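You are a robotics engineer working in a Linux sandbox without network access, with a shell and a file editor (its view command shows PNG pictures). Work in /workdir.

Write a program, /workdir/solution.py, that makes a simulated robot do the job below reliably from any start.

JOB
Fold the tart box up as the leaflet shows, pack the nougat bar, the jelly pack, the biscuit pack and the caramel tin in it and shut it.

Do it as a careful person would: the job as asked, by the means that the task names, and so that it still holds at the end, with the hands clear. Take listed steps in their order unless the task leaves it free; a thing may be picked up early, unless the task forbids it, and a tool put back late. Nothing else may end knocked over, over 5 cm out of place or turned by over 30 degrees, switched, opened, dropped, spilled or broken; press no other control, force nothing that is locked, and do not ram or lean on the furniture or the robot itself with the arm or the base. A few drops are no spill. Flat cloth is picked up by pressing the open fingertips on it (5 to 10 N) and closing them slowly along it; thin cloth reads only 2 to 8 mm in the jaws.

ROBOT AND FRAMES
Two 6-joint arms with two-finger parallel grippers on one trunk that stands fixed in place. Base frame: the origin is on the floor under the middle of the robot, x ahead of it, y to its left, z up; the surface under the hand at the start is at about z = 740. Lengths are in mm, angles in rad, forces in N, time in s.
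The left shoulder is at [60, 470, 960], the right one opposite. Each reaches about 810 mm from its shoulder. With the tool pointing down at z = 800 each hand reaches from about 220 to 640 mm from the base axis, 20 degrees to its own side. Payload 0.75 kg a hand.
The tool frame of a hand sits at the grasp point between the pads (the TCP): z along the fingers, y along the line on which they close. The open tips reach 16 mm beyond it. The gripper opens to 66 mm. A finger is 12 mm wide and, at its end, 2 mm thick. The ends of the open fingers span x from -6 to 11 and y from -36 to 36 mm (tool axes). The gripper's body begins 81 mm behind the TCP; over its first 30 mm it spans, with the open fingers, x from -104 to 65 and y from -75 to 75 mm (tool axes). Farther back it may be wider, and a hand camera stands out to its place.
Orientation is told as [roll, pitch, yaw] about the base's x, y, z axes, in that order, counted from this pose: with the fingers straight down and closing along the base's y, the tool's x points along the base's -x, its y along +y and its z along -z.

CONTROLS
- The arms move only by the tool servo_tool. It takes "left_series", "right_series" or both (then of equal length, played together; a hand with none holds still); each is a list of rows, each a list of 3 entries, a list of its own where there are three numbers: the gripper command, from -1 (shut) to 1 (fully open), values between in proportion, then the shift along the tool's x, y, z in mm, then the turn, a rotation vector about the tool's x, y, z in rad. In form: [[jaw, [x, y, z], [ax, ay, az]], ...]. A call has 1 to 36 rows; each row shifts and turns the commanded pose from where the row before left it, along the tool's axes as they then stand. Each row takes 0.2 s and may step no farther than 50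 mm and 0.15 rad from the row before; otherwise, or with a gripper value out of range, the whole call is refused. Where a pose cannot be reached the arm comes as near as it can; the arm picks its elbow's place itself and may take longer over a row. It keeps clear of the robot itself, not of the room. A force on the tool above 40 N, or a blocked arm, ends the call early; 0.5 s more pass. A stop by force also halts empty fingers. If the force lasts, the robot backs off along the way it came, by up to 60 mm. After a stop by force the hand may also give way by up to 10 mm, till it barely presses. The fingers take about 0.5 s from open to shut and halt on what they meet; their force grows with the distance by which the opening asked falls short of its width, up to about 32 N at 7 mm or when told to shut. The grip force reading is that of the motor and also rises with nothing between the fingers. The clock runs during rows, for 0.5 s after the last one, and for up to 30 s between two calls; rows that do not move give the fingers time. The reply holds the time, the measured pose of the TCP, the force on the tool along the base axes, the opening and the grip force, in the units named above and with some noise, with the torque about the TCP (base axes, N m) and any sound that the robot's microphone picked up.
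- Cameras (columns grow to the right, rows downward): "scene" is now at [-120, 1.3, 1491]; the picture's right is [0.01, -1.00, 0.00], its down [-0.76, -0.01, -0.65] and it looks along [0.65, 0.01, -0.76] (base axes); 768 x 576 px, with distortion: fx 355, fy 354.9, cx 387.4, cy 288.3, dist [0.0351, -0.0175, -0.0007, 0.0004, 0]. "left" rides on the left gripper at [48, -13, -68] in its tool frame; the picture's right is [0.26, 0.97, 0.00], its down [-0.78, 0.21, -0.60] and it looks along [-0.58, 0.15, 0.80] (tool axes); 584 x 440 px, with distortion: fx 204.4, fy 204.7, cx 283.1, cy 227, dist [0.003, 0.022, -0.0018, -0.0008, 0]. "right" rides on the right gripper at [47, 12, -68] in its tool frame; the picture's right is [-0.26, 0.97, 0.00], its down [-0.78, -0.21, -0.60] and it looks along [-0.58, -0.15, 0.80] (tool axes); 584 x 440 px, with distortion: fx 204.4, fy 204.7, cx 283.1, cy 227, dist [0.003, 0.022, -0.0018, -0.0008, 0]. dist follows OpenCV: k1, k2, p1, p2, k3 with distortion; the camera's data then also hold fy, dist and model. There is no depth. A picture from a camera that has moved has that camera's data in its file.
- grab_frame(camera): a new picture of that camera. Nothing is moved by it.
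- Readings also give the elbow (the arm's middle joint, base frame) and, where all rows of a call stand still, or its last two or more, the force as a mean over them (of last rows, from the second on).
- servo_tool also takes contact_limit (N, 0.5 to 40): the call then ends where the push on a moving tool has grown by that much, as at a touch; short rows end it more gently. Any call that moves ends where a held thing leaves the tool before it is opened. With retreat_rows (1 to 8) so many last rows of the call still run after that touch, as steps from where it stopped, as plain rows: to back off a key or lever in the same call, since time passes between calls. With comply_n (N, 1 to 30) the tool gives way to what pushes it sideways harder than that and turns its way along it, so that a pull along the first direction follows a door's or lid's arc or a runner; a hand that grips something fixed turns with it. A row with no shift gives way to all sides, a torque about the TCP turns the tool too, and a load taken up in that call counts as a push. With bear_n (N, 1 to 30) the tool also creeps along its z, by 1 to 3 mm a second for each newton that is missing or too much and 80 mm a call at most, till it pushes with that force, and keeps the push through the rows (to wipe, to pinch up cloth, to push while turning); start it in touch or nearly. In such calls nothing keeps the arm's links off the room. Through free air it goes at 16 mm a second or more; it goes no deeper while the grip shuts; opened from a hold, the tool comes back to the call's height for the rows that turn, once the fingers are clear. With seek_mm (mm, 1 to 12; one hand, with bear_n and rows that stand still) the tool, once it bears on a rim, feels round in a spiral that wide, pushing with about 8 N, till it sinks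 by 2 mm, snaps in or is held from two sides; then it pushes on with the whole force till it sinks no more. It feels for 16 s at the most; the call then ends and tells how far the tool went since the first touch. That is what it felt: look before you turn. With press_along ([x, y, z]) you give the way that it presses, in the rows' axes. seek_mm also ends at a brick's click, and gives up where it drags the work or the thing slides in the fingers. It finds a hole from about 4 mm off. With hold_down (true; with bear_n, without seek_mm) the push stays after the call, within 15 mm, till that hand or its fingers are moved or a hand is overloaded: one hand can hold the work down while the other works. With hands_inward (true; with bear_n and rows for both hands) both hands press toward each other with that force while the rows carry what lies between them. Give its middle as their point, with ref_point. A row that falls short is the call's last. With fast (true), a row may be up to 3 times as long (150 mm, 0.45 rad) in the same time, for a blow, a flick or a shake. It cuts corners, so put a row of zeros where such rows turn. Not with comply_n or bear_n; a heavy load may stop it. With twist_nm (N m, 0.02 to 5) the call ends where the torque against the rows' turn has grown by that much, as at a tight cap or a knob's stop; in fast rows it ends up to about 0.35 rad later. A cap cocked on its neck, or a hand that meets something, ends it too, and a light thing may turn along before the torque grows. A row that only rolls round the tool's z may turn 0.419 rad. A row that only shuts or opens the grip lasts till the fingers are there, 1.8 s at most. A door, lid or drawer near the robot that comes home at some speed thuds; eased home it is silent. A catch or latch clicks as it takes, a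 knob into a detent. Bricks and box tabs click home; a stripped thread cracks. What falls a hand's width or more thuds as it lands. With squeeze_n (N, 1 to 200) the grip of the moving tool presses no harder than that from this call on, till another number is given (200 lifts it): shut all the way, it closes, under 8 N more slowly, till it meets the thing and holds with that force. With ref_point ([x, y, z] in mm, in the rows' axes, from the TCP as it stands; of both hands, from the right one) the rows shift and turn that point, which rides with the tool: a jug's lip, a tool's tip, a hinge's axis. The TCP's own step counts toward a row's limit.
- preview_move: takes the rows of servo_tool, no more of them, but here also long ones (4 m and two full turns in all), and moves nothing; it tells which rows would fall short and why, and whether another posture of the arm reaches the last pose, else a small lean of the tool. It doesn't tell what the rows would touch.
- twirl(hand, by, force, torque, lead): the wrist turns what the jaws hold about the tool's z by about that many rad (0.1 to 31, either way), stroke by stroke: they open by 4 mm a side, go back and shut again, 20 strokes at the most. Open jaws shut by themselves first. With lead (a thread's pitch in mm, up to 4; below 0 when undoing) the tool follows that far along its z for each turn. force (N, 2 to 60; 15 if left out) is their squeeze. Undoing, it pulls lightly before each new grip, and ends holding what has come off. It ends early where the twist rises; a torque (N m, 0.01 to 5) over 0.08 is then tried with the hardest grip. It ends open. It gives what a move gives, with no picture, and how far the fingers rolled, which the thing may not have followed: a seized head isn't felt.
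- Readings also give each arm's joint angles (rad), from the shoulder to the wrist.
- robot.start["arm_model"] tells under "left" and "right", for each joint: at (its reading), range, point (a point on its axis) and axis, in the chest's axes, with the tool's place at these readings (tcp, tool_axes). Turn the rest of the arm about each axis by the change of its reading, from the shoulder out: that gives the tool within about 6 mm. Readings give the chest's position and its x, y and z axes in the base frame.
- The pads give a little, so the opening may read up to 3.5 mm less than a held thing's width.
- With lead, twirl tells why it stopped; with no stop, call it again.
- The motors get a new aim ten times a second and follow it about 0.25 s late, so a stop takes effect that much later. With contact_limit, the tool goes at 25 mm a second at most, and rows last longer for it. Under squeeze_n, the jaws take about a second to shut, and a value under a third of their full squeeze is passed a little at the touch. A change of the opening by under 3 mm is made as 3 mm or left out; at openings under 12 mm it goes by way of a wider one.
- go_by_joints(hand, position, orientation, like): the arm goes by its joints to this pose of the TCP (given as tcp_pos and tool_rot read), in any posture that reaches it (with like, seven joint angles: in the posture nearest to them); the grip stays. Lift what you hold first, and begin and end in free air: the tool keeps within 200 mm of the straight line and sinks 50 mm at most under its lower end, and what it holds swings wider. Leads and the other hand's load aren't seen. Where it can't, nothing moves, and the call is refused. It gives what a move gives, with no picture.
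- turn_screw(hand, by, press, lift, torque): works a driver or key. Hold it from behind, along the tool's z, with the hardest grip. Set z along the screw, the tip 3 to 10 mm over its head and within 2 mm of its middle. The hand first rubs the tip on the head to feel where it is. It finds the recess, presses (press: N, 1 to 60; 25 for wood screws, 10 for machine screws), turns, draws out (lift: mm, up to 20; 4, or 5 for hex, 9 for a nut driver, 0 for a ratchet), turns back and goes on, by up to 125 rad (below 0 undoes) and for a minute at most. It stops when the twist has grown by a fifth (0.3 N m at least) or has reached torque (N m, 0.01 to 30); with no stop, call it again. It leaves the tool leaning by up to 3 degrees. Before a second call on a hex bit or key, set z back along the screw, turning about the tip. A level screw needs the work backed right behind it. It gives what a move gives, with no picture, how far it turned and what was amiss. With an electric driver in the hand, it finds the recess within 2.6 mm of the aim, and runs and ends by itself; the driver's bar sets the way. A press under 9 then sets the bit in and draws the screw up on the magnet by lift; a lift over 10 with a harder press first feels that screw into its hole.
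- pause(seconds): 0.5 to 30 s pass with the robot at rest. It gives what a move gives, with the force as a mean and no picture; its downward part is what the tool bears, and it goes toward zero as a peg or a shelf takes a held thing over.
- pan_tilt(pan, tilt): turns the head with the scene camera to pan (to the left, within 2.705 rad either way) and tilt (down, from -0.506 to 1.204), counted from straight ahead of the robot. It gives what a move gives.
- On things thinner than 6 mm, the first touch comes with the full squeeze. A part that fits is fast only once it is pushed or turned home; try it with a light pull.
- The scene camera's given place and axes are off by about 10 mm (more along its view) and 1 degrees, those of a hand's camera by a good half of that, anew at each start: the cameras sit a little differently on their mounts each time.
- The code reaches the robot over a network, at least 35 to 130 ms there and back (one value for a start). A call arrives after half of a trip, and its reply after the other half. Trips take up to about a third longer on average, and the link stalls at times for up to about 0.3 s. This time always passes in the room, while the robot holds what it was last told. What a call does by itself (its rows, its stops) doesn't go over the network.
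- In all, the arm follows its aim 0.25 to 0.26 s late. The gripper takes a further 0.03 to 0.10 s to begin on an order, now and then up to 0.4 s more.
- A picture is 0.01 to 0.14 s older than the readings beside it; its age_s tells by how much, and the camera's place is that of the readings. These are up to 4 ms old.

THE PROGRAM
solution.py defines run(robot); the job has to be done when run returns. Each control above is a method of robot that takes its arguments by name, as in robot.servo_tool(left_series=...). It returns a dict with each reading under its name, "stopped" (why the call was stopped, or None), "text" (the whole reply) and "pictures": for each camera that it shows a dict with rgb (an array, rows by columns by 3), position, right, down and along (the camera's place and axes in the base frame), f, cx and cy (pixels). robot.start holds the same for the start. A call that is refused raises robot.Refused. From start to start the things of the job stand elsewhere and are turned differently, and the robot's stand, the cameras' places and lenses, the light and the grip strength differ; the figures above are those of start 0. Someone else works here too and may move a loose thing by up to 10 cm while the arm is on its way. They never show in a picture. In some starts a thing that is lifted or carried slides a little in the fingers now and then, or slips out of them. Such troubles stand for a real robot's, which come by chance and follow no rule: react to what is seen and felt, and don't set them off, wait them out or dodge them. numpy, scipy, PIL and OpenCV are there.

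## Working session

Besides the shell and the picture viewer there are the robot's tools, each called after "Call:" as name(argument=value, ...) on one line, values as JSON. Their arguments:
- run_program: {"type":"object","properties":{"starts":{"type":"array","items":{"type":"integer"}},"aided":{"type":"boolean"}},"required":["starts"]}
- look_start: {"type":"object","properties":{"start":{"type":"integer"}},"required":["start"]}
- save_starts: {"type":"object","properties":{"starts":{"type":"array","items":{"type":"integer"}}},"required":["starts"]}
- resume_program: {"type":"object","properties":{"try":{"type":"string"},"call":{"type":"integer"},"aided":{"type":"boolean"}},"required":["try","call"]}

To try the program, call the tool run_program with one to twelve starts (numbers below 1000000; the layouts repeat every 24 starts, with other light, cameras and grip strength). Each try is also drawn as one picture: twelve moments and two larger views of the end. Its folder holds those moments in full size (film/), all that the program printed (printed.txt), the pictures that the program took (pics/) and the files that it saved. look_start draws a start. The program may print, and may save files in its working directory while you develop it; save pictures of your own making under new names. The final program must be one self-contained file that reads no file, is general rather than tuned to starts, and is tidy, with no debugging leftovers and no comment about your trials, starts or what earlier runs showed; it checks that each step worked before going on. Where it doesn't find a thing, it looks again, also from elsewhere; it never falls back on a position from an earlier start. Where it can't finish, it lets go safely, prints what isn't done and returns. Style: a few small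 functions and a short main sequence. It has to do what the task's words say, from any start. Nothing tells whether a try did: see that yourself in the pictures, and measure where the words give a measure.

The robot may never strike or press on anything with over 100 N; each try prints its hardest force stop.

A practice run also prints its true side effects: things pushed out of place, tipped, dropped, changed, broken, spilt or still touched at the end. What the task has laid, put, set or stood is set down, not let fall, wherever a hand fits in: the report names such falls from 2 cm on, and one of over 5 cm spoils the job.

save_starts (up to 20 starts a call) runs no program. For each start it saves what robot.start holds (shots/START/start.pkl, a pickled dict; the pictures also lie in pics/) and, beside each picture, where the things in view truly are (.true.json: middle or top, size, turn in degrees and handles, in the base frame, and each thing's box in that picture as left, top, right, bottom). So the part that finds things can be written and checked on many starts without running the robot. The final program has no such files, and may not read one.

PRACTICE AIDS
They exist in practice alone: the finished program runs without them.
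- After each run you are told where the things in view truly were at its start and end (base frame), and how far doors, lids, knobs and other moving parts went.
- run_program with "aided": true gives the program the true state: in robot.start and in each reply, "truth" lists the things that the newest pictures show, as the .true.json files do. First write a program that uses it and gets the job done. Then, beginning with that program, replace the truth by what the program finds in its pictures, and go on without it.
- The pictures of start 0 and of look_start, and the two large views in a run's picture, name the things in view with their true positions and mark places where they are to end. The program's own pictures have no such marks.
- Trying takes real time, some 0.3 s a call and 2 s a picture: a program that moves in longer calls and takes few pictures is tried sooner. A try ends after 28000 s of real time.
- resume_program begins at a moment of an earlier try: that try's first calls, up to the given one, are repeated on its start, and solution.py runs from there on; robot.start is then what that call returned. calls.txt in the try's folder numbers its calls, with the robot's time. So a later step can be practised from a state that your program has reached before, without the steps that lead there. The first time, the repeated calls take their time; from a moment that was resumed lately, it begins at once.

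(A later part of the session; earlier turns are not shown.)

```bash
cd /workdir/dev; wc -l src/*.py hook.py; cat src/a_base.py src/b_arm.py
```

```text
   57 src/a_base.py
  263 src/b_arm.py
  136 src/c_see.py
  131 src/d_card.py
   69 src/e_cal.py
   46 src/f_things.py
  298 src/g_moves.py
  174 src/h_pack.py
  120 src/z_main.py
  168 hook.py
 1462 total
"""Folds a tart box from its flat blank, packs four things in it and shuts it.

Lengths are in mm, forces in N and angles in degrees; joint angles are in rad.
The box's own axes are X (across it, away from the robot), Y (from the front wall towards the lid) and Z (up).
"""
import contextlib
import copy
import re

import cv2
import numpy as np
from scipy.ndimage import map_coordinates
from scipy.spatial.transform import Rotation

TABLE = 740.
UP = np.array([0., 0., 1.])
LEVEL = np.array([1., 1., 0.])
NO_LOAD = np.zeros(6)


class Failed(Exception):
    """A move or a step did not work."""


def vec(*numbers):
    return np.array(numbers, float)


def unit(v):
    return v / np.linalg.norm(v, axis=-1, keepdims=True)


def cos(degrees):
    return np.cos(np.radians(degrees))


def sin(degrees):
    return np.sin(np.radians(degrees))


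def spin(rotation_vector):
    return Rotation.from_rotvec(rotation_vector).as_matrix()


def turn_between(old, new):
    """Rotation vector, along the old axes, that turns them into the new ones."""
    return Rotation.from_matrix(old.T @ new).as_rotvec()


def attitude(along, across, housing):
    """Tool axes: fingers along one way, closing across another, the camera's housing towards the third."""
    z = unit(along)
    y = unit(across - z * (across @ z))
    x = np.cross(y, z)
    return np.column_stack([x, y, z] if x @ housing < 0 else [-x, -y, z])


# ---------------------------------------------------------------- the robot

TIP = vec(3.9, 0, 15.5)                          # between the fingertips, in the tool frame
WRIST = 215.                                     # from the fingertips back to the wrist's centre
MOVING = [0, 1, 3, 4, 5, 6]                      # the joints that an arm really has
STIFFNESS = vec(150, 265, 230, 40, 110, 40)      # N m per rad
DOWNWARD = np.diag([-1., 1., -1.])


class Arm:
    """A soft arm. Poses are those of the fingertips; a waypoint is (position, axes, opening, load)."""

    def __init__(self, rig, name, start):
        model, chest = start['arm_model'][name], vec(*start['chest position'])
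        self.rig, self.name = rig, name
        self.model_joints = np.array(model['at'])[MOVING]
        self.model_pose = vec(*model['tcp']) + chest, Rotation.from_matrix(np.array(model['tool_axes']).T).as_matrix()
        self.pivots, self.axes = np.array(model['point'])[MOVING] + chest, unit(np.array(model['axis'])[MOVING])
        self.limits = np.array(model['range'])[MOVING].T + [[.02], [-.02]]
        self.shoulder = self.pivots[1]
        self.side = np.sign(self.shoulder[1])
        self.errors = np.zeros(12)               # of the joint readings, then of the camera's place and axes
        self.gains = np.ones(3)                  # of the camera's colours
        self.heading = np.zeros(6)               # the way each joint moved last
        self.read(start)
        self.restart(unsure=False)
        self.opening, self.carrying = self.width, False
        (p, R), camera = self.reading, View(start['pictures'][name], self)
        self.mount = (camera.position - p) @ R, R.T @ camera.axes

    def chain(self, joints):
        """The TCP's position and axes, its Jacobian and the joints' pivots."""
        R, shift, pivots, axes = np.eye(3), np.zeros(3), [], []
        for axis, pivot, turn in zip(self.axes, self.pivots, spin(self.axes * (joints - self.model_joints)[:, None])):
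            pivots.append(R @ pivot + shift)
            axes.append(R @ axis)
            shift, R = shift + R @ (pivot - turn @ pivot), R @ turn
        p, pivots, axes = R @ self.model_pose[0] + shift, np.array(pivots), np.array(axes)
        return p, R @ self.model_pose[1], np.vstack([np.cross(axes, p - pivots).T, axes.T]), pivots

    def read(self, reply):
        """Takes over a reply's readings; the tool's pose refines the coarser joint angles."""
        self.reading = (vec(*reply[self.name + '_tcp_pos']),
                        Rotation.from_euler('xyz', reply[self.name + '_tool_rot']).as_matrix() @ DOWNWARD)
        self.width, self.grip, self.force = (reply[self.name + k] for k in ('_grip_width', '_grasp_force', '_wrist_force'))
        joints, weight = np.array(reply[self.name + '_joint angles'])[MOVING], np.repeat([10., 2500.], 3)
        p, R, J, _ = self.chain(joints)
        J, miss = J * weight[:, None], np.r_[self.reading[0] - p, R @ turn_between(R, self.reading[1])] * weight
        self.joints = joints + np.linalg.solve(J.T @ J + np.eye(6) * 2000 ** 2, J.T @ miss)

    def restart(self, unsure):
        self.command, self.aim, self.load, self.unsure = self.reading, self.joints.copy(), NO_LOAD, unsure
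        self.pinning = False

    def tips(self, joints):
        p, R, _, _ = self.chain(joints + self.errors[:6])
        return p + R @ TIP, R

    @property
    def pose(self):
        return self.tips(self.joints)

    @property
    def goal(self):
        return self.tips(self.aim)

    def camera(self, view=None):
        """The hand camera's true place and axes, for a view or else in the tool frame."""
        p, R = self.chain(view.joints + self.errors[:6])[:2] if view else (np.zeros(3), np.eye(3))
        return p + R @ (self.mount[0] + self.errors[6:9]), R @ spin(self.errors[9:]) @ self.mount[1]

    def solve(self, p, R, joints):
        """Joint readings for a pose, searched from the given ones; None where it is out of reach."""
        weight = np.repeat([1., 200.], 3)
        for _ in range(80):
            now, axes, J, _ = self.chain(joints + self.errors[:6])
            J, miss = J * weight[:, None], np.r_[p - R @ TIP - now, axes @ turn_between(axes, R)] * weight
            if abs(miss).max() < .02:
                break
            step = np.linalg.solve(J.T @ J + 4 * np.eye(6), J.T @ miss)
            joints = np.clip(joints + step * min(1, .3 / abs(step).max()), *self.limits)
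        return joints if np.linalg.norm(miss) < 2 else None

    def posture(self, p, R):
        """Joint readings for a pose with the elbow up and the wrist bent downward."""
        x, y, _ = p - R[:, 2] * WRIST - self.shoulder
        for roll in (0, -2.2, 2.2):
            joints = self.solve(p, R, vec(-np.arctan2(y, x), .5, 1.3, 0, 1.1, roll))
            if joints is not None:
                return joints
        raise Failed(f'the {self.name} hand cannot reach {np.round(p)}')

    def lead(self, joints, load):
        """How far the command has to lie beyond these joint angles, for friction, sag and the load on the tips."""
        p, R, J, pivots = self.chain(joints)

        def lever(joint, point):
            return -np.cross(J[3:, joint], point - pivots[joint])[2] / 500

        upper = vec(lever(1, pivots[2]), lever(1, pivots[4]), lever(1, p))
        lower = vec(lever(2, pivots[4]), lever(2, p))
        sag = vec(-.6, upper @ (6.2, 23.4, 2.2) - 16.6, lower @ (-33.4, 6.3) + 11.5,
                  23 * lever(3, p) + 1.6, 8 * lever(4, p) + 3, -2)
        friction = vec(2.7, 10.5 + 4.4 * upper.sum(), np.clip(15 - 6.7 * lower.sum(), 5, 10), 3.3, 3.9, 3.4)
        wrench = np.r_[load[:3], load[3:] + np.cross(R @ TIP, load[:3])]
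        return (friction * self.heading - sag + J.T @ wrench / STIFFNESS) / 1000

    def line(self, waypoints, step=30, angle=6):
        """A path of (joints, opening, load) along straight lines; what a waypoint leaves out stays as it is."""
        (p, R), joints, opening, load, path = self.goal, self.aim, self.opening, self.load, []
        for waypoint in waypoints:
            P, Q, opening, new_load = [old if new is None else new
                                       for old, new in zip((p, R, opening, load), (*waypoint, None, None, None, None))]
            new_load, turn = np.r_[new_load, np.zeros(6 - len(new_load))], turn_between(R, Q)
            sizes = np.linalg.norm([(P - p) / step, np.degrees(turn) / angle, (new_load - load)[:3] / 5], axis=1)
            for part in np.linspace(0, 1, int(max(sizes) - 1e-3) + 2)[1:]:
                joints = self.solve(p + (P - p) * part, R @ spin(turn * part), joints)
                if joints is None:
                    raise Failed(f'the {self.name} hand cannot reach {np.round(P)}')
                path.append((joints, opening, load + (new_load - load) * part))
            p, R, load = P, Q, new_load
        return path

    def swing(self, p, R, opening):
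        """A path by the joints through free air, whose height changes evenly."""
        end, path = self.posture(p, R), []
        count = int(max(abs(end - self.aim) / vec(.07, .07, .08, .12, .12, .13))) + 2
        for joints, height in zip(np.linspace(self.aim, end, count)[1:], np.linspace(self.goal[0][2], p[2], count)[1:]):
            now, axes = self.tips(joints)
            level = self.solve(vec(*now[:2], height), axes, joints)
            path.append((joints if level is None or abs(level - joints).max() > .4 else level, opening, NO_LOAD))
        return path

    def rows(self, path):
        """The rows for servo_tool, each with the number of the path's step that it belongs to."""
        (p, R), resting, rows = self.command, self.joints, []
        for number, (joints, opening, load) in enumerate(path):
            moves = abs(joints - resting) > .002
            self.heading = np.where(moves, np.sign(joints - resting), self.heading)
            resting = np.where(moves, joints, resting)
            P, Q, _, _ = self.chain(joints + self.lead(joints, load))
            turn, jaw = turn_between(R, Q), float(np.clip(opening / 33 - 1, -1, 1))
            count = int(max(np.linalg.norm(P - p) / 49, np.linalg.norm(turn) / .148)) + 1
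            for _ in range(count):
                rows.append((number, [jaw, ((P - p) @ R / count).tolist(), (turn / count).tolist()]))
                R = R @ spin(turn / count)
            p, R, self.aim, self.opening, self.load = P, Q, joints, opening, load
        self.command = p, R
        return rows

    def go(self, *waypoints, step=30, angle=6, **options):
        self.rig.play({self: self.line(waypoints, step, angle)}, **options)

    def rise(self, height=90):
        p, self.pinning = self.goal[0], False
        if p[2] < TABLE + height - 5:
            self.go((None, None, None, NO_LOAD), (vec(*p[:2], TABLE + height),))

    def back_out(self):
        """Sets down what it carries, lets go, and withdraws along the fingers or else upward."""
        if self.carrying and self.width > 15:
            with contextlib.suppress(Failed):
                self.go((vec(*self.goal[0][:2], TABLE + 8), None, 0), contact_limit=10)
        (p, R), self.carrying = self.goal, False
        if p[2] < TABLE + 85:
            self.go((None, None, min(66, self.width + 12), NO_LOAD), (), squeeze_n=200)
            if self.solve(p - R[:, 2] * 45, R, self.aim) is not None:
                self.go((p - R[:, 2] * 45,), step=15)
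            self.rise()

    def find_command(self):
        """After a stop the commanded pose is only roughly known; rocking every joint to and fro shows it."""
        rocked = np.clip(self.aim + .05 * np.sign(self.chain(self.aim)[2][2] + 1e-6), *self.limits)
        for weight, joints in ((1, rocked), (.5, self.aim)):
            self.rig.play({self: [(joints, self.opening, NO_LOAD)] * 3})
            (p, R), (P, Q) = self.command, self.chain(self.joints + self.lead(self.joints, NO_LOAD))[:2]
            self.command = p + (P - p) * weight, R @ spin(turn_between(R, Q) * weight)
        self.unsure = False

    def travel(self, p, R, opening, height=90):
        """Rises, then swings to a pose above p."""
        self.rise(height)
        if self.unsure:
            self.find_command()
        self.rig.play({self: self.swing(vec(*p[:2], max(p[2], TABLE + height)), R, opening)})

    def pointer(self, p, lean=0, away=None):
        """Axes for poking at p: the wrist leans 'away' or to the shoulder, at least as far as the reach asks."""
        home = (self.shoulder - p) * LEVEL
        away = unit(home) if away is None else away
        while np.linalg.norm(home - away * WRIST * sin(lean)) > 555 and (lean < 47 or away @ unit(home) < .999):
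            lean, away = (lean + 1, away) if lean < 47 else (lean, unit(away + unit(home) * .04))
        return attitude(-away * sin(lean) - UP * cos(lean), np.cross(UP, away), UP - away)

    def park(self):
        p = vec(290, self.side * 520, 930)
        if np.linalg.norm(self.goal[0] - p) > 15:
            self.travel(p, self.pointer(p), 66)


class Head:
    """The scene camera, with the errors of its given place and axes."""
    name, joints = 'scene', None

    def __init__(self):
        self.errors, self.gains = np.zeros(6), np.ones(3)

    def camera(self, view):
        return view.given[0] + self.errors[:3], spin(self.errors[3:]) @ view.given[1]


class Rig:
    """The robot's two arms and its head."""

    def __init__(self, robot):
        self.robot, self.head, self.clicks = robot, Head(), 0
        self.anchor = None                       # the hand that is to hold the box down, with its place and force
        self.arms = Arm(self, 'left', robot.start), Arm(self, 'right', robot.start)

    def call(self, control, **arguments):
        try:
            reply = getattr(self.robot, control)(**arguments)
        except self.robot.Refused as refusal:
            raise Failed(f'{control} was refused: {refusal}')
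        if 'left_tcp_pos' in reply:
            for arm in self.arms:
                arm.read(reply)
        self.clicks += sum(line.count('click') for line in reply['text'].splitlines() if 'heard' in line)
        return reply

    def play(self, paths, **options):
        """Runs a path for one arm or for both."""
        rows = {arm: arm.rows(path) for arm, path in paths.items()}
        length = max(map(len, rows.values()))
        for series in rows.values():
            number, (jaw, _, _) = series[-1]
            series += [(number, [jaw, [0, 0, 0], [0, 0, 0]])] * (length - len(series))
        for first in range(0, length, 36):
            reply = self.call('servo_tool', **options, **{
                arm.name + '_series': [row for _, row in series[first:first + 36]] for arm, series in rows.items()})
            if reply['stopped'] or 'out of reach' in reply['text']:
                for arm in self.arms:
                    if arm in rows or f'({arm.name} hand)' in reply['text']:
                        arm.restart(unsure=True)
                if 'left the tool' not in reply['text']:
                    raise Failed(reply['stopped'] or 'a pose was out of reach')
                reached = first + int(re.search(r'in row (\d+)', reply['text'])[1]) - 1
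                return self.play({arm: paths[arm][rows[arm][reached][0]:] for arm in rows}, **options)

    def park(self):
        """Takes both hands out of the head's sight of the table."""
        self.anchor = None
        for arm in sorted(self.arms, key=lambda arm: arm.pinning):
            arm.park()

    def wait(self, seconds):
        self.call('pause', seconds=seconds)

    def view(self, owner):
        """A new picture from the head or from a hand."""
        return View(self.call('grab_frame', camera=owner.name)['pictures'][owner.name], owner).placed()
```

```bash
cd /workdir/dev; cat src/c_see.py src/d_card.py src/e_cal.py
```

```text
# ---------------------------------------------------------------- seeing

class View:
    """A picture with the camera that took it."""

    def __init__(self, picture, owner):
        self.owner, self.joints = owner, owner.joints
        self.given = vec(*picture['position']), np.column_stack([picture[k] for k in ('right', 'down', 'along')])
        self.position, self.axes = self.given
        self.focal, self.centre = vec(picture['f'], picture['fy']), vec(picture['cx'], picture['cy'])
        self.dist = vec(*picture['dist'])
        self.rgb = cv2.GaussianBlur(picture['rgb'].astype(np.float32), (0, 0), .7)

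    def placed(self):
        self.position, self.axes = self.owner.camera(self)
        return self

    def copy_with(self, rgb):
        other = copy.copy(self)
        other.rgb = rgb
        return other

    def project(self, points):
        x, y, z = np.moveaxis((points - self.position) @ self.axes, -1, 0)
        x, y, (k1, k2, p1, p2, _) = x / np.maximum(z, 1), y / np.maximum(z, 1), self.dist
        r = np.minimum(x * x + y * y, 6)
        radial = 1 + k1 * r + k2 * r * r
        return np.stack([x * radial + 2 * p1 * x * y + p2 * (r + 2 * x * x),
                         y * radial + 2 * p2 * x * y + p1 * (r + 2 * y * y)], -1) * self.focal + self.centre

    def colours(self, pixels):
        """Red, green and blue at these pixels; black outside the picture."""
        places, gains = np.moveaxis(pixels, -1, 0)[::-1], self.owner.gains
        red, green, blue = (map_coordinates(self.rgb[..., k], places, order=1) * gains[k] for k in range(3))
        clipped = np.clip((red / gains[0] - 235) / 15, 0, 1)
        return np.array([red + clipped * np.maximum(1.14 * green - red, 0), green, blue])

    def edges(self, pixels, normals, reach, strength):
        """Searches along each normal for the sharpest edge; strength rates it from the colours before and after."""
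        steps = np.arange(-reach - 3, reach + 3.1, .5)
        colours = self.colours(pixels[:, None] + steps[:, None] * normals[:, None])
        score = strength(colours[..., :-12], colours[..., 4:-8], colours[..., 8:-4], colours[..., 12:])
        best = np.clip(score.argmax(1), 1, score.shape[1] - 2)
        low, peak, high = (score[np.arange(len(best)), best + k] for k in (-1, 0, 1))
        shift = steps[best + 6] + np.clip(.25 * (low - high) / np.minimum(low - 2 * peak + high, -1e-6), -.25, .25)
        return (peak > 12) & (np.minimum(low, high) > 0), pixels + shift[:, None] * normals


def warmth(colours):
    """How much red outweighs green and blue."""
    return (colours[0] - .7 * colours[1] - .3 * colours[2]) / (colours.sum(0) + 40)


def is_card(colours):
    return (warmth(colours) > -.01) & (colours[0] - colours[2] > .045 * (colours.sum(0) + 40))


def is_table(colours):
    return (warmth(colours) < -.045) & (colours[0] < colours[2])


def balance(views):
    """Takes a camera's colour cast out, so that the table has its true teal."""
    colours = np.hstack([view.colours(view.project(ground((330, 600), (-600, 600), 8, 0).reshape(-1, 3))) for view in views])
    colours = colours[:, colours.sum(0) > 150]
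    table = np.median(colours[:, warmth(colours) < np.percentile(warmth(colours), 35)], 1)
    views[0].owner.gains *= vec(.275, .365, .36) * table.sum() / table


def card_to_table(inside, before, after, outside):
    return (before[0] - before[2] - after[0] + after[2]) * is_card(inside) * is_table(outside)


def dark_to_bright(inside, before, after, outside):
    return (after - before).mean(0) * (inside.mean(0) < 90)


def ground(x_range, y_range, cell, height):
    """A grid of points above the table."""
    return np.stack(np.broadcast_arrays(np.arange(*x_range, cell)[:, None], np.arange(*y_range, cell), TABLE + height), -1)


def match_shape(grid, seen, polygons, headings, rim, sectors, smear=(0, 0)):
    """Where a shape stands out most from every sector of the rim around it: (score, (x, y, heading of its Y)).
    The sides of a thick thing widen its shape by the smear either way."""
    cell = grid[1, 0, 0] - grid[0, 0, 0]
    half = int((np.linalg.norm(np.vstack(polygons), axis=1).max() + np.hypot(*smear) + rim) / cell) + 1
    rows, columns = np.mgrid[-half:half + 1, -half:half + 1]
    sector = (np.arctan2(rows, columns) / np.pi * sectors / 2 + .5) % sectors // 1
    disc = cv2.getStructuringElement(cv2.MORPH_ELLIPSE, (2 * int(rim / cell) + 1,) * 2)
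    seen, best = seen.astype(np.float32), (-np.inf, None)
    for heading in headings:
        shape, turn = np.zeros(rows.shape, np.float32), vec((sin(heading), -cos(heading)), (cos(heading), sin(heading)))
        for corners in polygons:
            cells = np.vstack([corners @ turn + smear, corners @ turn - smear])[:, ::-1] / cell + half
            cv2.fillConvexPoly(shape, cv2.convexHull(np.round(cells * 16).astype(np.int32)), 1, shift=4)
        around = cv2.dilate(shape, disc) - shape
        means = [cv2.matchTemplate(seen, part / part.sum(), cv2.TM_CCORR)
                 for part in [shape] + [around * (sector == k) for k in range(sectors)]]
        score = means[0] - np.max(means[1:], 0) / 2 - np.mean(means[1:], 0) / 2
        row, column = np.unravel_index(score.argmax(), score.shape)
        if score.max() > best[0]:
            best = score.max(), vec(*grid[row + half, column + half, :2], heading)
    return best


def normals_of(view, points, tangents, outward):
    """The points' pixels, and the picture's direction across each edge that leads outward."""
    pixels = view.project(points)
    normals = (view.project(points + tangents) - pixels)[:, ::-1] * (1, -1) + 1e-9
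    return pixels, unit(normals) * np.sign(((view.project(points + outward) - pixels) * normals).sum(1))[:, None]


def adjust(terms, unknowns, tolerance):
    """Robust least squares, in place. A term is (the arrays it depends on, its misses in pixels);
    an unknown is (array, expected values, their spreads). Returns the misses."""
    for _ in range(2):
        misses = [term() for _, term in terms]
        columns = []
        for array, _, spreads in unknowns:
            for k, spread in enumerate(spreads):
                array[k] += spread * 1e-3
                columns.append(np.concatenate([
                    (term() - miss) * 1e3 if spread and any(array is used for used in uses) else miss * 0
                    for (uses, term), miss in zip(terms, misses)]))
                array[k] -= spread * 1e-3
        J, miss = np.array(columns), np.concatenate(misses)
        weighted = J / (1 + (miss / tolerance) ** 2) / 9
        off = np.concatenate([(array - expected) / np.maximum(spreads, 1e-9) for array, expected, spreads in unknowns])
        step = np.linalg.solve(weighted @ J.T + np.eye(len(J)), weighted @ miss + off)
        for array, _, spreads in unknowns:
            array -= step[:len(array)] * spreads
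            step = step[len(array):]
    return miss


# ---------------------------------------------------------------- the box

def both_halves(*corners):
    return [*corners, *[(-x, y) for x, y in corners[::-1]]]


def blank():
    """Each panel of the flat blank: its parent, a point of its crease, the way out from there, and its corners."""
    panels = {
        'base': (None, (0, 0), (0, 1), both_halves((86.5, -91.6), (86.5, 91.6))),
        'front wall': ('base', (0, -91.6), (0, -1), both_halves((86.5, -142.5), (86.5, -91.6))),
        'wall top': ('front wall', (0, -142.5), (0, -1), both_halves((82.8, -149.5), (82.8, -142.5))),
        'inner wall': ('wall top', (0, -149.5), (0, -1), both_halves((82.8, -199.7), (82.8, -149.5))),
        'tabs': ('inner wall', (0, -199.7), (0, -1), both_halves((60, -202.3), (60, -199.7))),
        'back wall': ('base', (0, 91.6), (0, 1), both_halves((86.5, 91.6), (86.5, 142.6))),
        'lid': ('back wall', (0, 142.6), (0, 1), both_halves((82, 142.6), (82, 315.8))),
        'flap': ('lid', (0, 315.8), (0, 1), both_halves((77.5, 315.8), (65.3, 358.6)))}
    for where, s in (('near', -1), ('far', 1)):
        for name, parent, crease, out, corners in (
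                ('side', 'base', (86.5, -55), (1, 0), [(86.5, -88.2), (138, -88.2), (138, 88.2), (86.5, 88.2)]),
                ('front ear', where + ' side', (112, -88.2), (0, -1),
                 [(88, -149), (125, -149), (136.2, -131), (136.2, -88.2), (88, -88.2)]),
                ('back ear', where + ' side', (112, 88.2), (0, 1),
                 [(88, 88.2), (136.2, 88.2), (136.2, 128), (125, 146.5), (88, 146.5)]),
                ('wing', 'lid', (82, 245), (1, 0),
                 [(82, 149), (99, 154.3), (113, 171.5), (125.3, 198), (125.3, 293.4), (82, 308.5)])):
            panels[f'{where} {name}'] = (parent, (crease[0] * s, crease[1]), (out[0] * s, out[1]),
                                         [(x * s, y) for x, y in corners[::s]])
    return panels


PANELS = blank()
NAMES = list(PANELS)
THICKNESS = 3.


def slab(corners):
    """A panel's faces as rows of (normal, distance), and points along its edges as rows of (point, tangent)."""
    corners = np.c_[corners, np.zeros(len(corners))]
    faces, points = [vec(0, 0, 1, THICKNESS), vec(0, 0, -1, 0)], []
    for a, b in zip(corners, np.roll(corners, -1, 0)):
        length, tangent = np.linalg.norm(b - a), unit(b - a)
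        faces.append(np.r_[np.cross(tangent, UP), np.cross(tangent, UP) @ a])
        for along in np.linspace(3, length - 3, int(length / 6) * (length > 12)):
            points += [np.r_[a + tangent * along + UP * z, tangent] for z in (.5, THICKNESS - .3)]
    return np.array(faces), np.array(points)


FACES, POINTS = zip(*(slab(corners) for *_, corners in PANELS.values()))
OWNERS = np.repeat(np.arange(len(NAMES)), [len(points) for points in POINTS])
POINTS = np.vstack(POINTS)


class Box:
    """Where the box lies (x, y of its base's middle, and the direction of its Y) and how far each crease is folded."""

    def __init__(self, pose):
        self.pose, self.angles = vec(*pose), np.zeros(len(NAMES))

    def __getitem__(self, panel):
        return self.angles[NAMES.index(panel)]

    def __setitem__(self, panel, angle):
        self.angles[NAMES.index(panel)] = angle

    @property
    def axes(self):
        y = vec(cos(self.pose[2]), sin(self.pose[2]), 0)
        return np.column_stack([np.cross(y, UP) * np.sign(y[1]), y, UP])

    def way(self, x, y, z=0):
        return self.axes @ vec(x, y, z)

    def at(self, x, y, z=0):
        return vec(*self.pose[:2], TABLE) + self.way(x, y, z)

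    def local(self, points):
        return (points - self.at(0, 0)) @ self.axes

    def placements(self):
        """For each panel the matrix and the shift that take it from the flat blank to its place."""
        creases = np.array([(*crease, THICKNESS / 2, out[1], -out[0], 0) for _, crease, out, _ in PANELS.values()])
        turns, placed = spin(creases[:, 3:] * np.radians(self.angles)[:, None]), {None: (self.axes, self.at(0, 0))}
        for name, pivot, turn in zip(NAMES, creases[:, :3], turns):
            R, shift = placed[PANELS[name][0]]
            placed[name] = R @ turn, shift + R @ (pivot - turn @ pivot)
        return [np.array([placed[name][k] for name in NAMES]) for k in (0, 1)]

    def points(self, chosen):
        """Those of the points on the panels' edges, and their tangents."""
        R, shift = (each[OWNERS[chosen]] for each in self.placements())
        return (R @ POINTS[chosen, :3, None])[..., 0] + shift, (R @ POINTS[chosen, 3:, None])[..., 0]

    def depths(self, origin, rays):
        """For each panel, how far along the rays they meet it; infinite for a miss."""
        depths = []
        for faces, R, shift in zip(FACES, *self.placements()):
            slope = faces[:, :3] @ R.T @ rays.T + 1e-12
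            meet = (faces[:, 3] - faces[:, :3] @ R.T @ (origin - shift))[:, None] / slope
            enter, leave = np.where(slope < 0, meet, 0).max(0), np.where(slope > 0, meet, np.inf).min(0)
            depths.append(np.where(enter < leave, enter, np.inf))
        return np.array(depths)

    def outline_term(self, view, reach):
        """Finds the box's outline against the table near where it is expected, as a term for adjust."""
        points, tangents = self.points(slice(None))
        rays = points - view.placed().position
        across = unit(np.cross(rays, tangents))
        free = {k: np.isinf(self.depths(view.position, rays + across * k)).all(0) for k in (-6, -.3, .3, 6)}
        sign = 1. * (free[.3] & free[6]) - (free[-.3] & free[-6])
        chosen = np.flatnonzero(sign)
        pixels, normals = normals_of(view, points[chosen], tangents[chosen], (across * sign[:, None])[chosen])
        found, targets = view.edges(pixels, normals, reach, card_to_table)
        chosen, targets, normals = chosen[found], targets[found], normals[found]
        return ((self.pose, self.angles, view.owner.errors),
                lambda: ((view.placed().project(self.points(chosen)[0]) - targets) * normals).sum(1))


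def survey(box, views, panels=()):
    pass


def find_blank(view):
    """The flat blank, by matching its shape to the picture as seen from above."""
    grid = ground((-200, 1050), (-750, 750), 5, 2)
    colours = view.colours(view.project(grid))
    score, pose = match_shape(grid, is_card(colours) * 1. - is_table(colours),
                              [corners for *_, corners in PANELS.values()], range(2, 360, 4), 25, 1)
    return Box(pose) if score > .95 else None


# ---------------------------------------------------------------- calibration

# Edges of a finger as the hand's camera sees them: two points each, y counted from the pad, and the way outward.
FINGER = (((9.2, 2.9, 12.8), (12.7, 10.8, -4.8), (0, 1, 0)), ((6.8, 0, 15), (1, 0, 15), (0, 0, 1)),
          ((-1.3, 0, 12.8), (-4, 0, -4.8), (-1, 0, 0)))
# Where a hand looks on the blank (X, Y from its own end), from how far, its yaw, and its lean forward and inward.
GLANCES = ((0, 170, 170, -45, 0, 0), (-100, 40, 130, 0, 0, 30), (100, 50, 110, -90, 30, 0), (-90, 60, 70, -90, -15, 10),
           (90, 30, 70, 20, 25, 0), (100, 200, 80, -60, 25, 30), (-100, 190, 60, -120, 0, 25), (0, 10, 60, 0, 0, -20),
           (90, 330, 110, -30, 35, 25), (-100, 330, 80, -90, 0, 38), (-60, 10, 55, -20, 0, 35), (110, 70, 55, -90, 40, 10))


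def finger_term(arm, views, reach):
    """The open fingers' outline in a hand's pictures, which ties the camera to the fingertips."""
    view = views[0].copy_with(np.percentile([view.rgb for view in views], 80, axis=0))
    edges = [(np.linspace(a, b, 8) + (0, arm.width / 2, 0), unit(vec(*b) - a), vec(*out)) for a, b, out in FINGER]
    points, tangents, outward = (np.vstack([np.broadcast_to(edge[k], (8, 3)) * (1, s, 1) for edge in edges for s in (-1, 1)])
                                 for k in range(3))
    view.position, view.axes = arm.camera()
    pixels, normals = normals_of(view, points, tangents, outward)
    found, targets = view.edges(pixels, normals, reach, dark_to_bright)

    def misses():
        view.position, view.axes = arm.camera()
        return 3 * ((view.project(points) - targets) * normals).sum(1)[found]
    return (arm.errors,), misses


def glance_round(rig, box, arm, glances, height):
    """Pictures of the flat blank from a hand in various postures."""
    views, end = [], np.sign(box.way(0, 1)[1]) * arm.side
    for x, y, distance, yaw, forward, inward in glances:
        along = unit(vec(np.tan(np.radians(forward)), -arm.side * np.tan(np.radians(inward)), -1))
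        housing = vec(cos(yaw), arm.side * sin(yaw), 0)
        p = box.at(x, 78 + end * (280 - y)) - along * distance
        p[0] = np.clip(p[0], 300 + 2 * max(forward, 0), 500)
        p[2], R = max(p[2], TABLE + height), attitude(along, np.cross(along, housing), housing)
        try:
            if arm.posture(p, R)[4] > .45 and np.linalg.norm(p - along * WRIST - arm.shoulder) < 575:
                arm.travel(p, R, 66, height)
                views.append(rig.view(arm))
        except Failed:
            continue
    return views


def calibrate(rig, box, glances, height, reaches):
    """Fits the errors of the joint readings and of all cameras, and the blank's pose, to pictures of the blank."""
    views = {}
    for arm in rig.arms:
        views[arm] = glance_round(rig, box, arm, glances, height)
        arm.park()
        if len(views[arm]) < 4:
            raise Failed(f'the {arm.name} hand could not look at the blank')
        balance(views[arm])
    return fit_errors(rig, box, views, rig.view(rig.head), reaches)


def fit_errors(rig, box, views, scene, reaches):
    unknowns = [(arm.errors, 0, np.repeat([.02, .05, 4, .008], 3)) for arm in rig.arms]
    unknowns += [(rig.head.errors, 0, np.repeat([10, .015], 3)), (box.pose, box.pose.copy(), vec(30, 30, 4))]
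    for reach in reaches:
        terms = [box.outline_term(view, reach) for arm in rig.arms for view in views[arm]]
        terms += [finger_term(arm, views[arm], min(reach, 25)) for arm in rig.arms]
        misses = adjust(terms + [box.outline_term(scene, max(2, reach / 6))], unknowns, max(.7, reach / 5))
    if len(misses) < 300 or np.median(abs(misses)) > 1:
        raise Failed('the pictures of the blank do not agree')
    return misses
```

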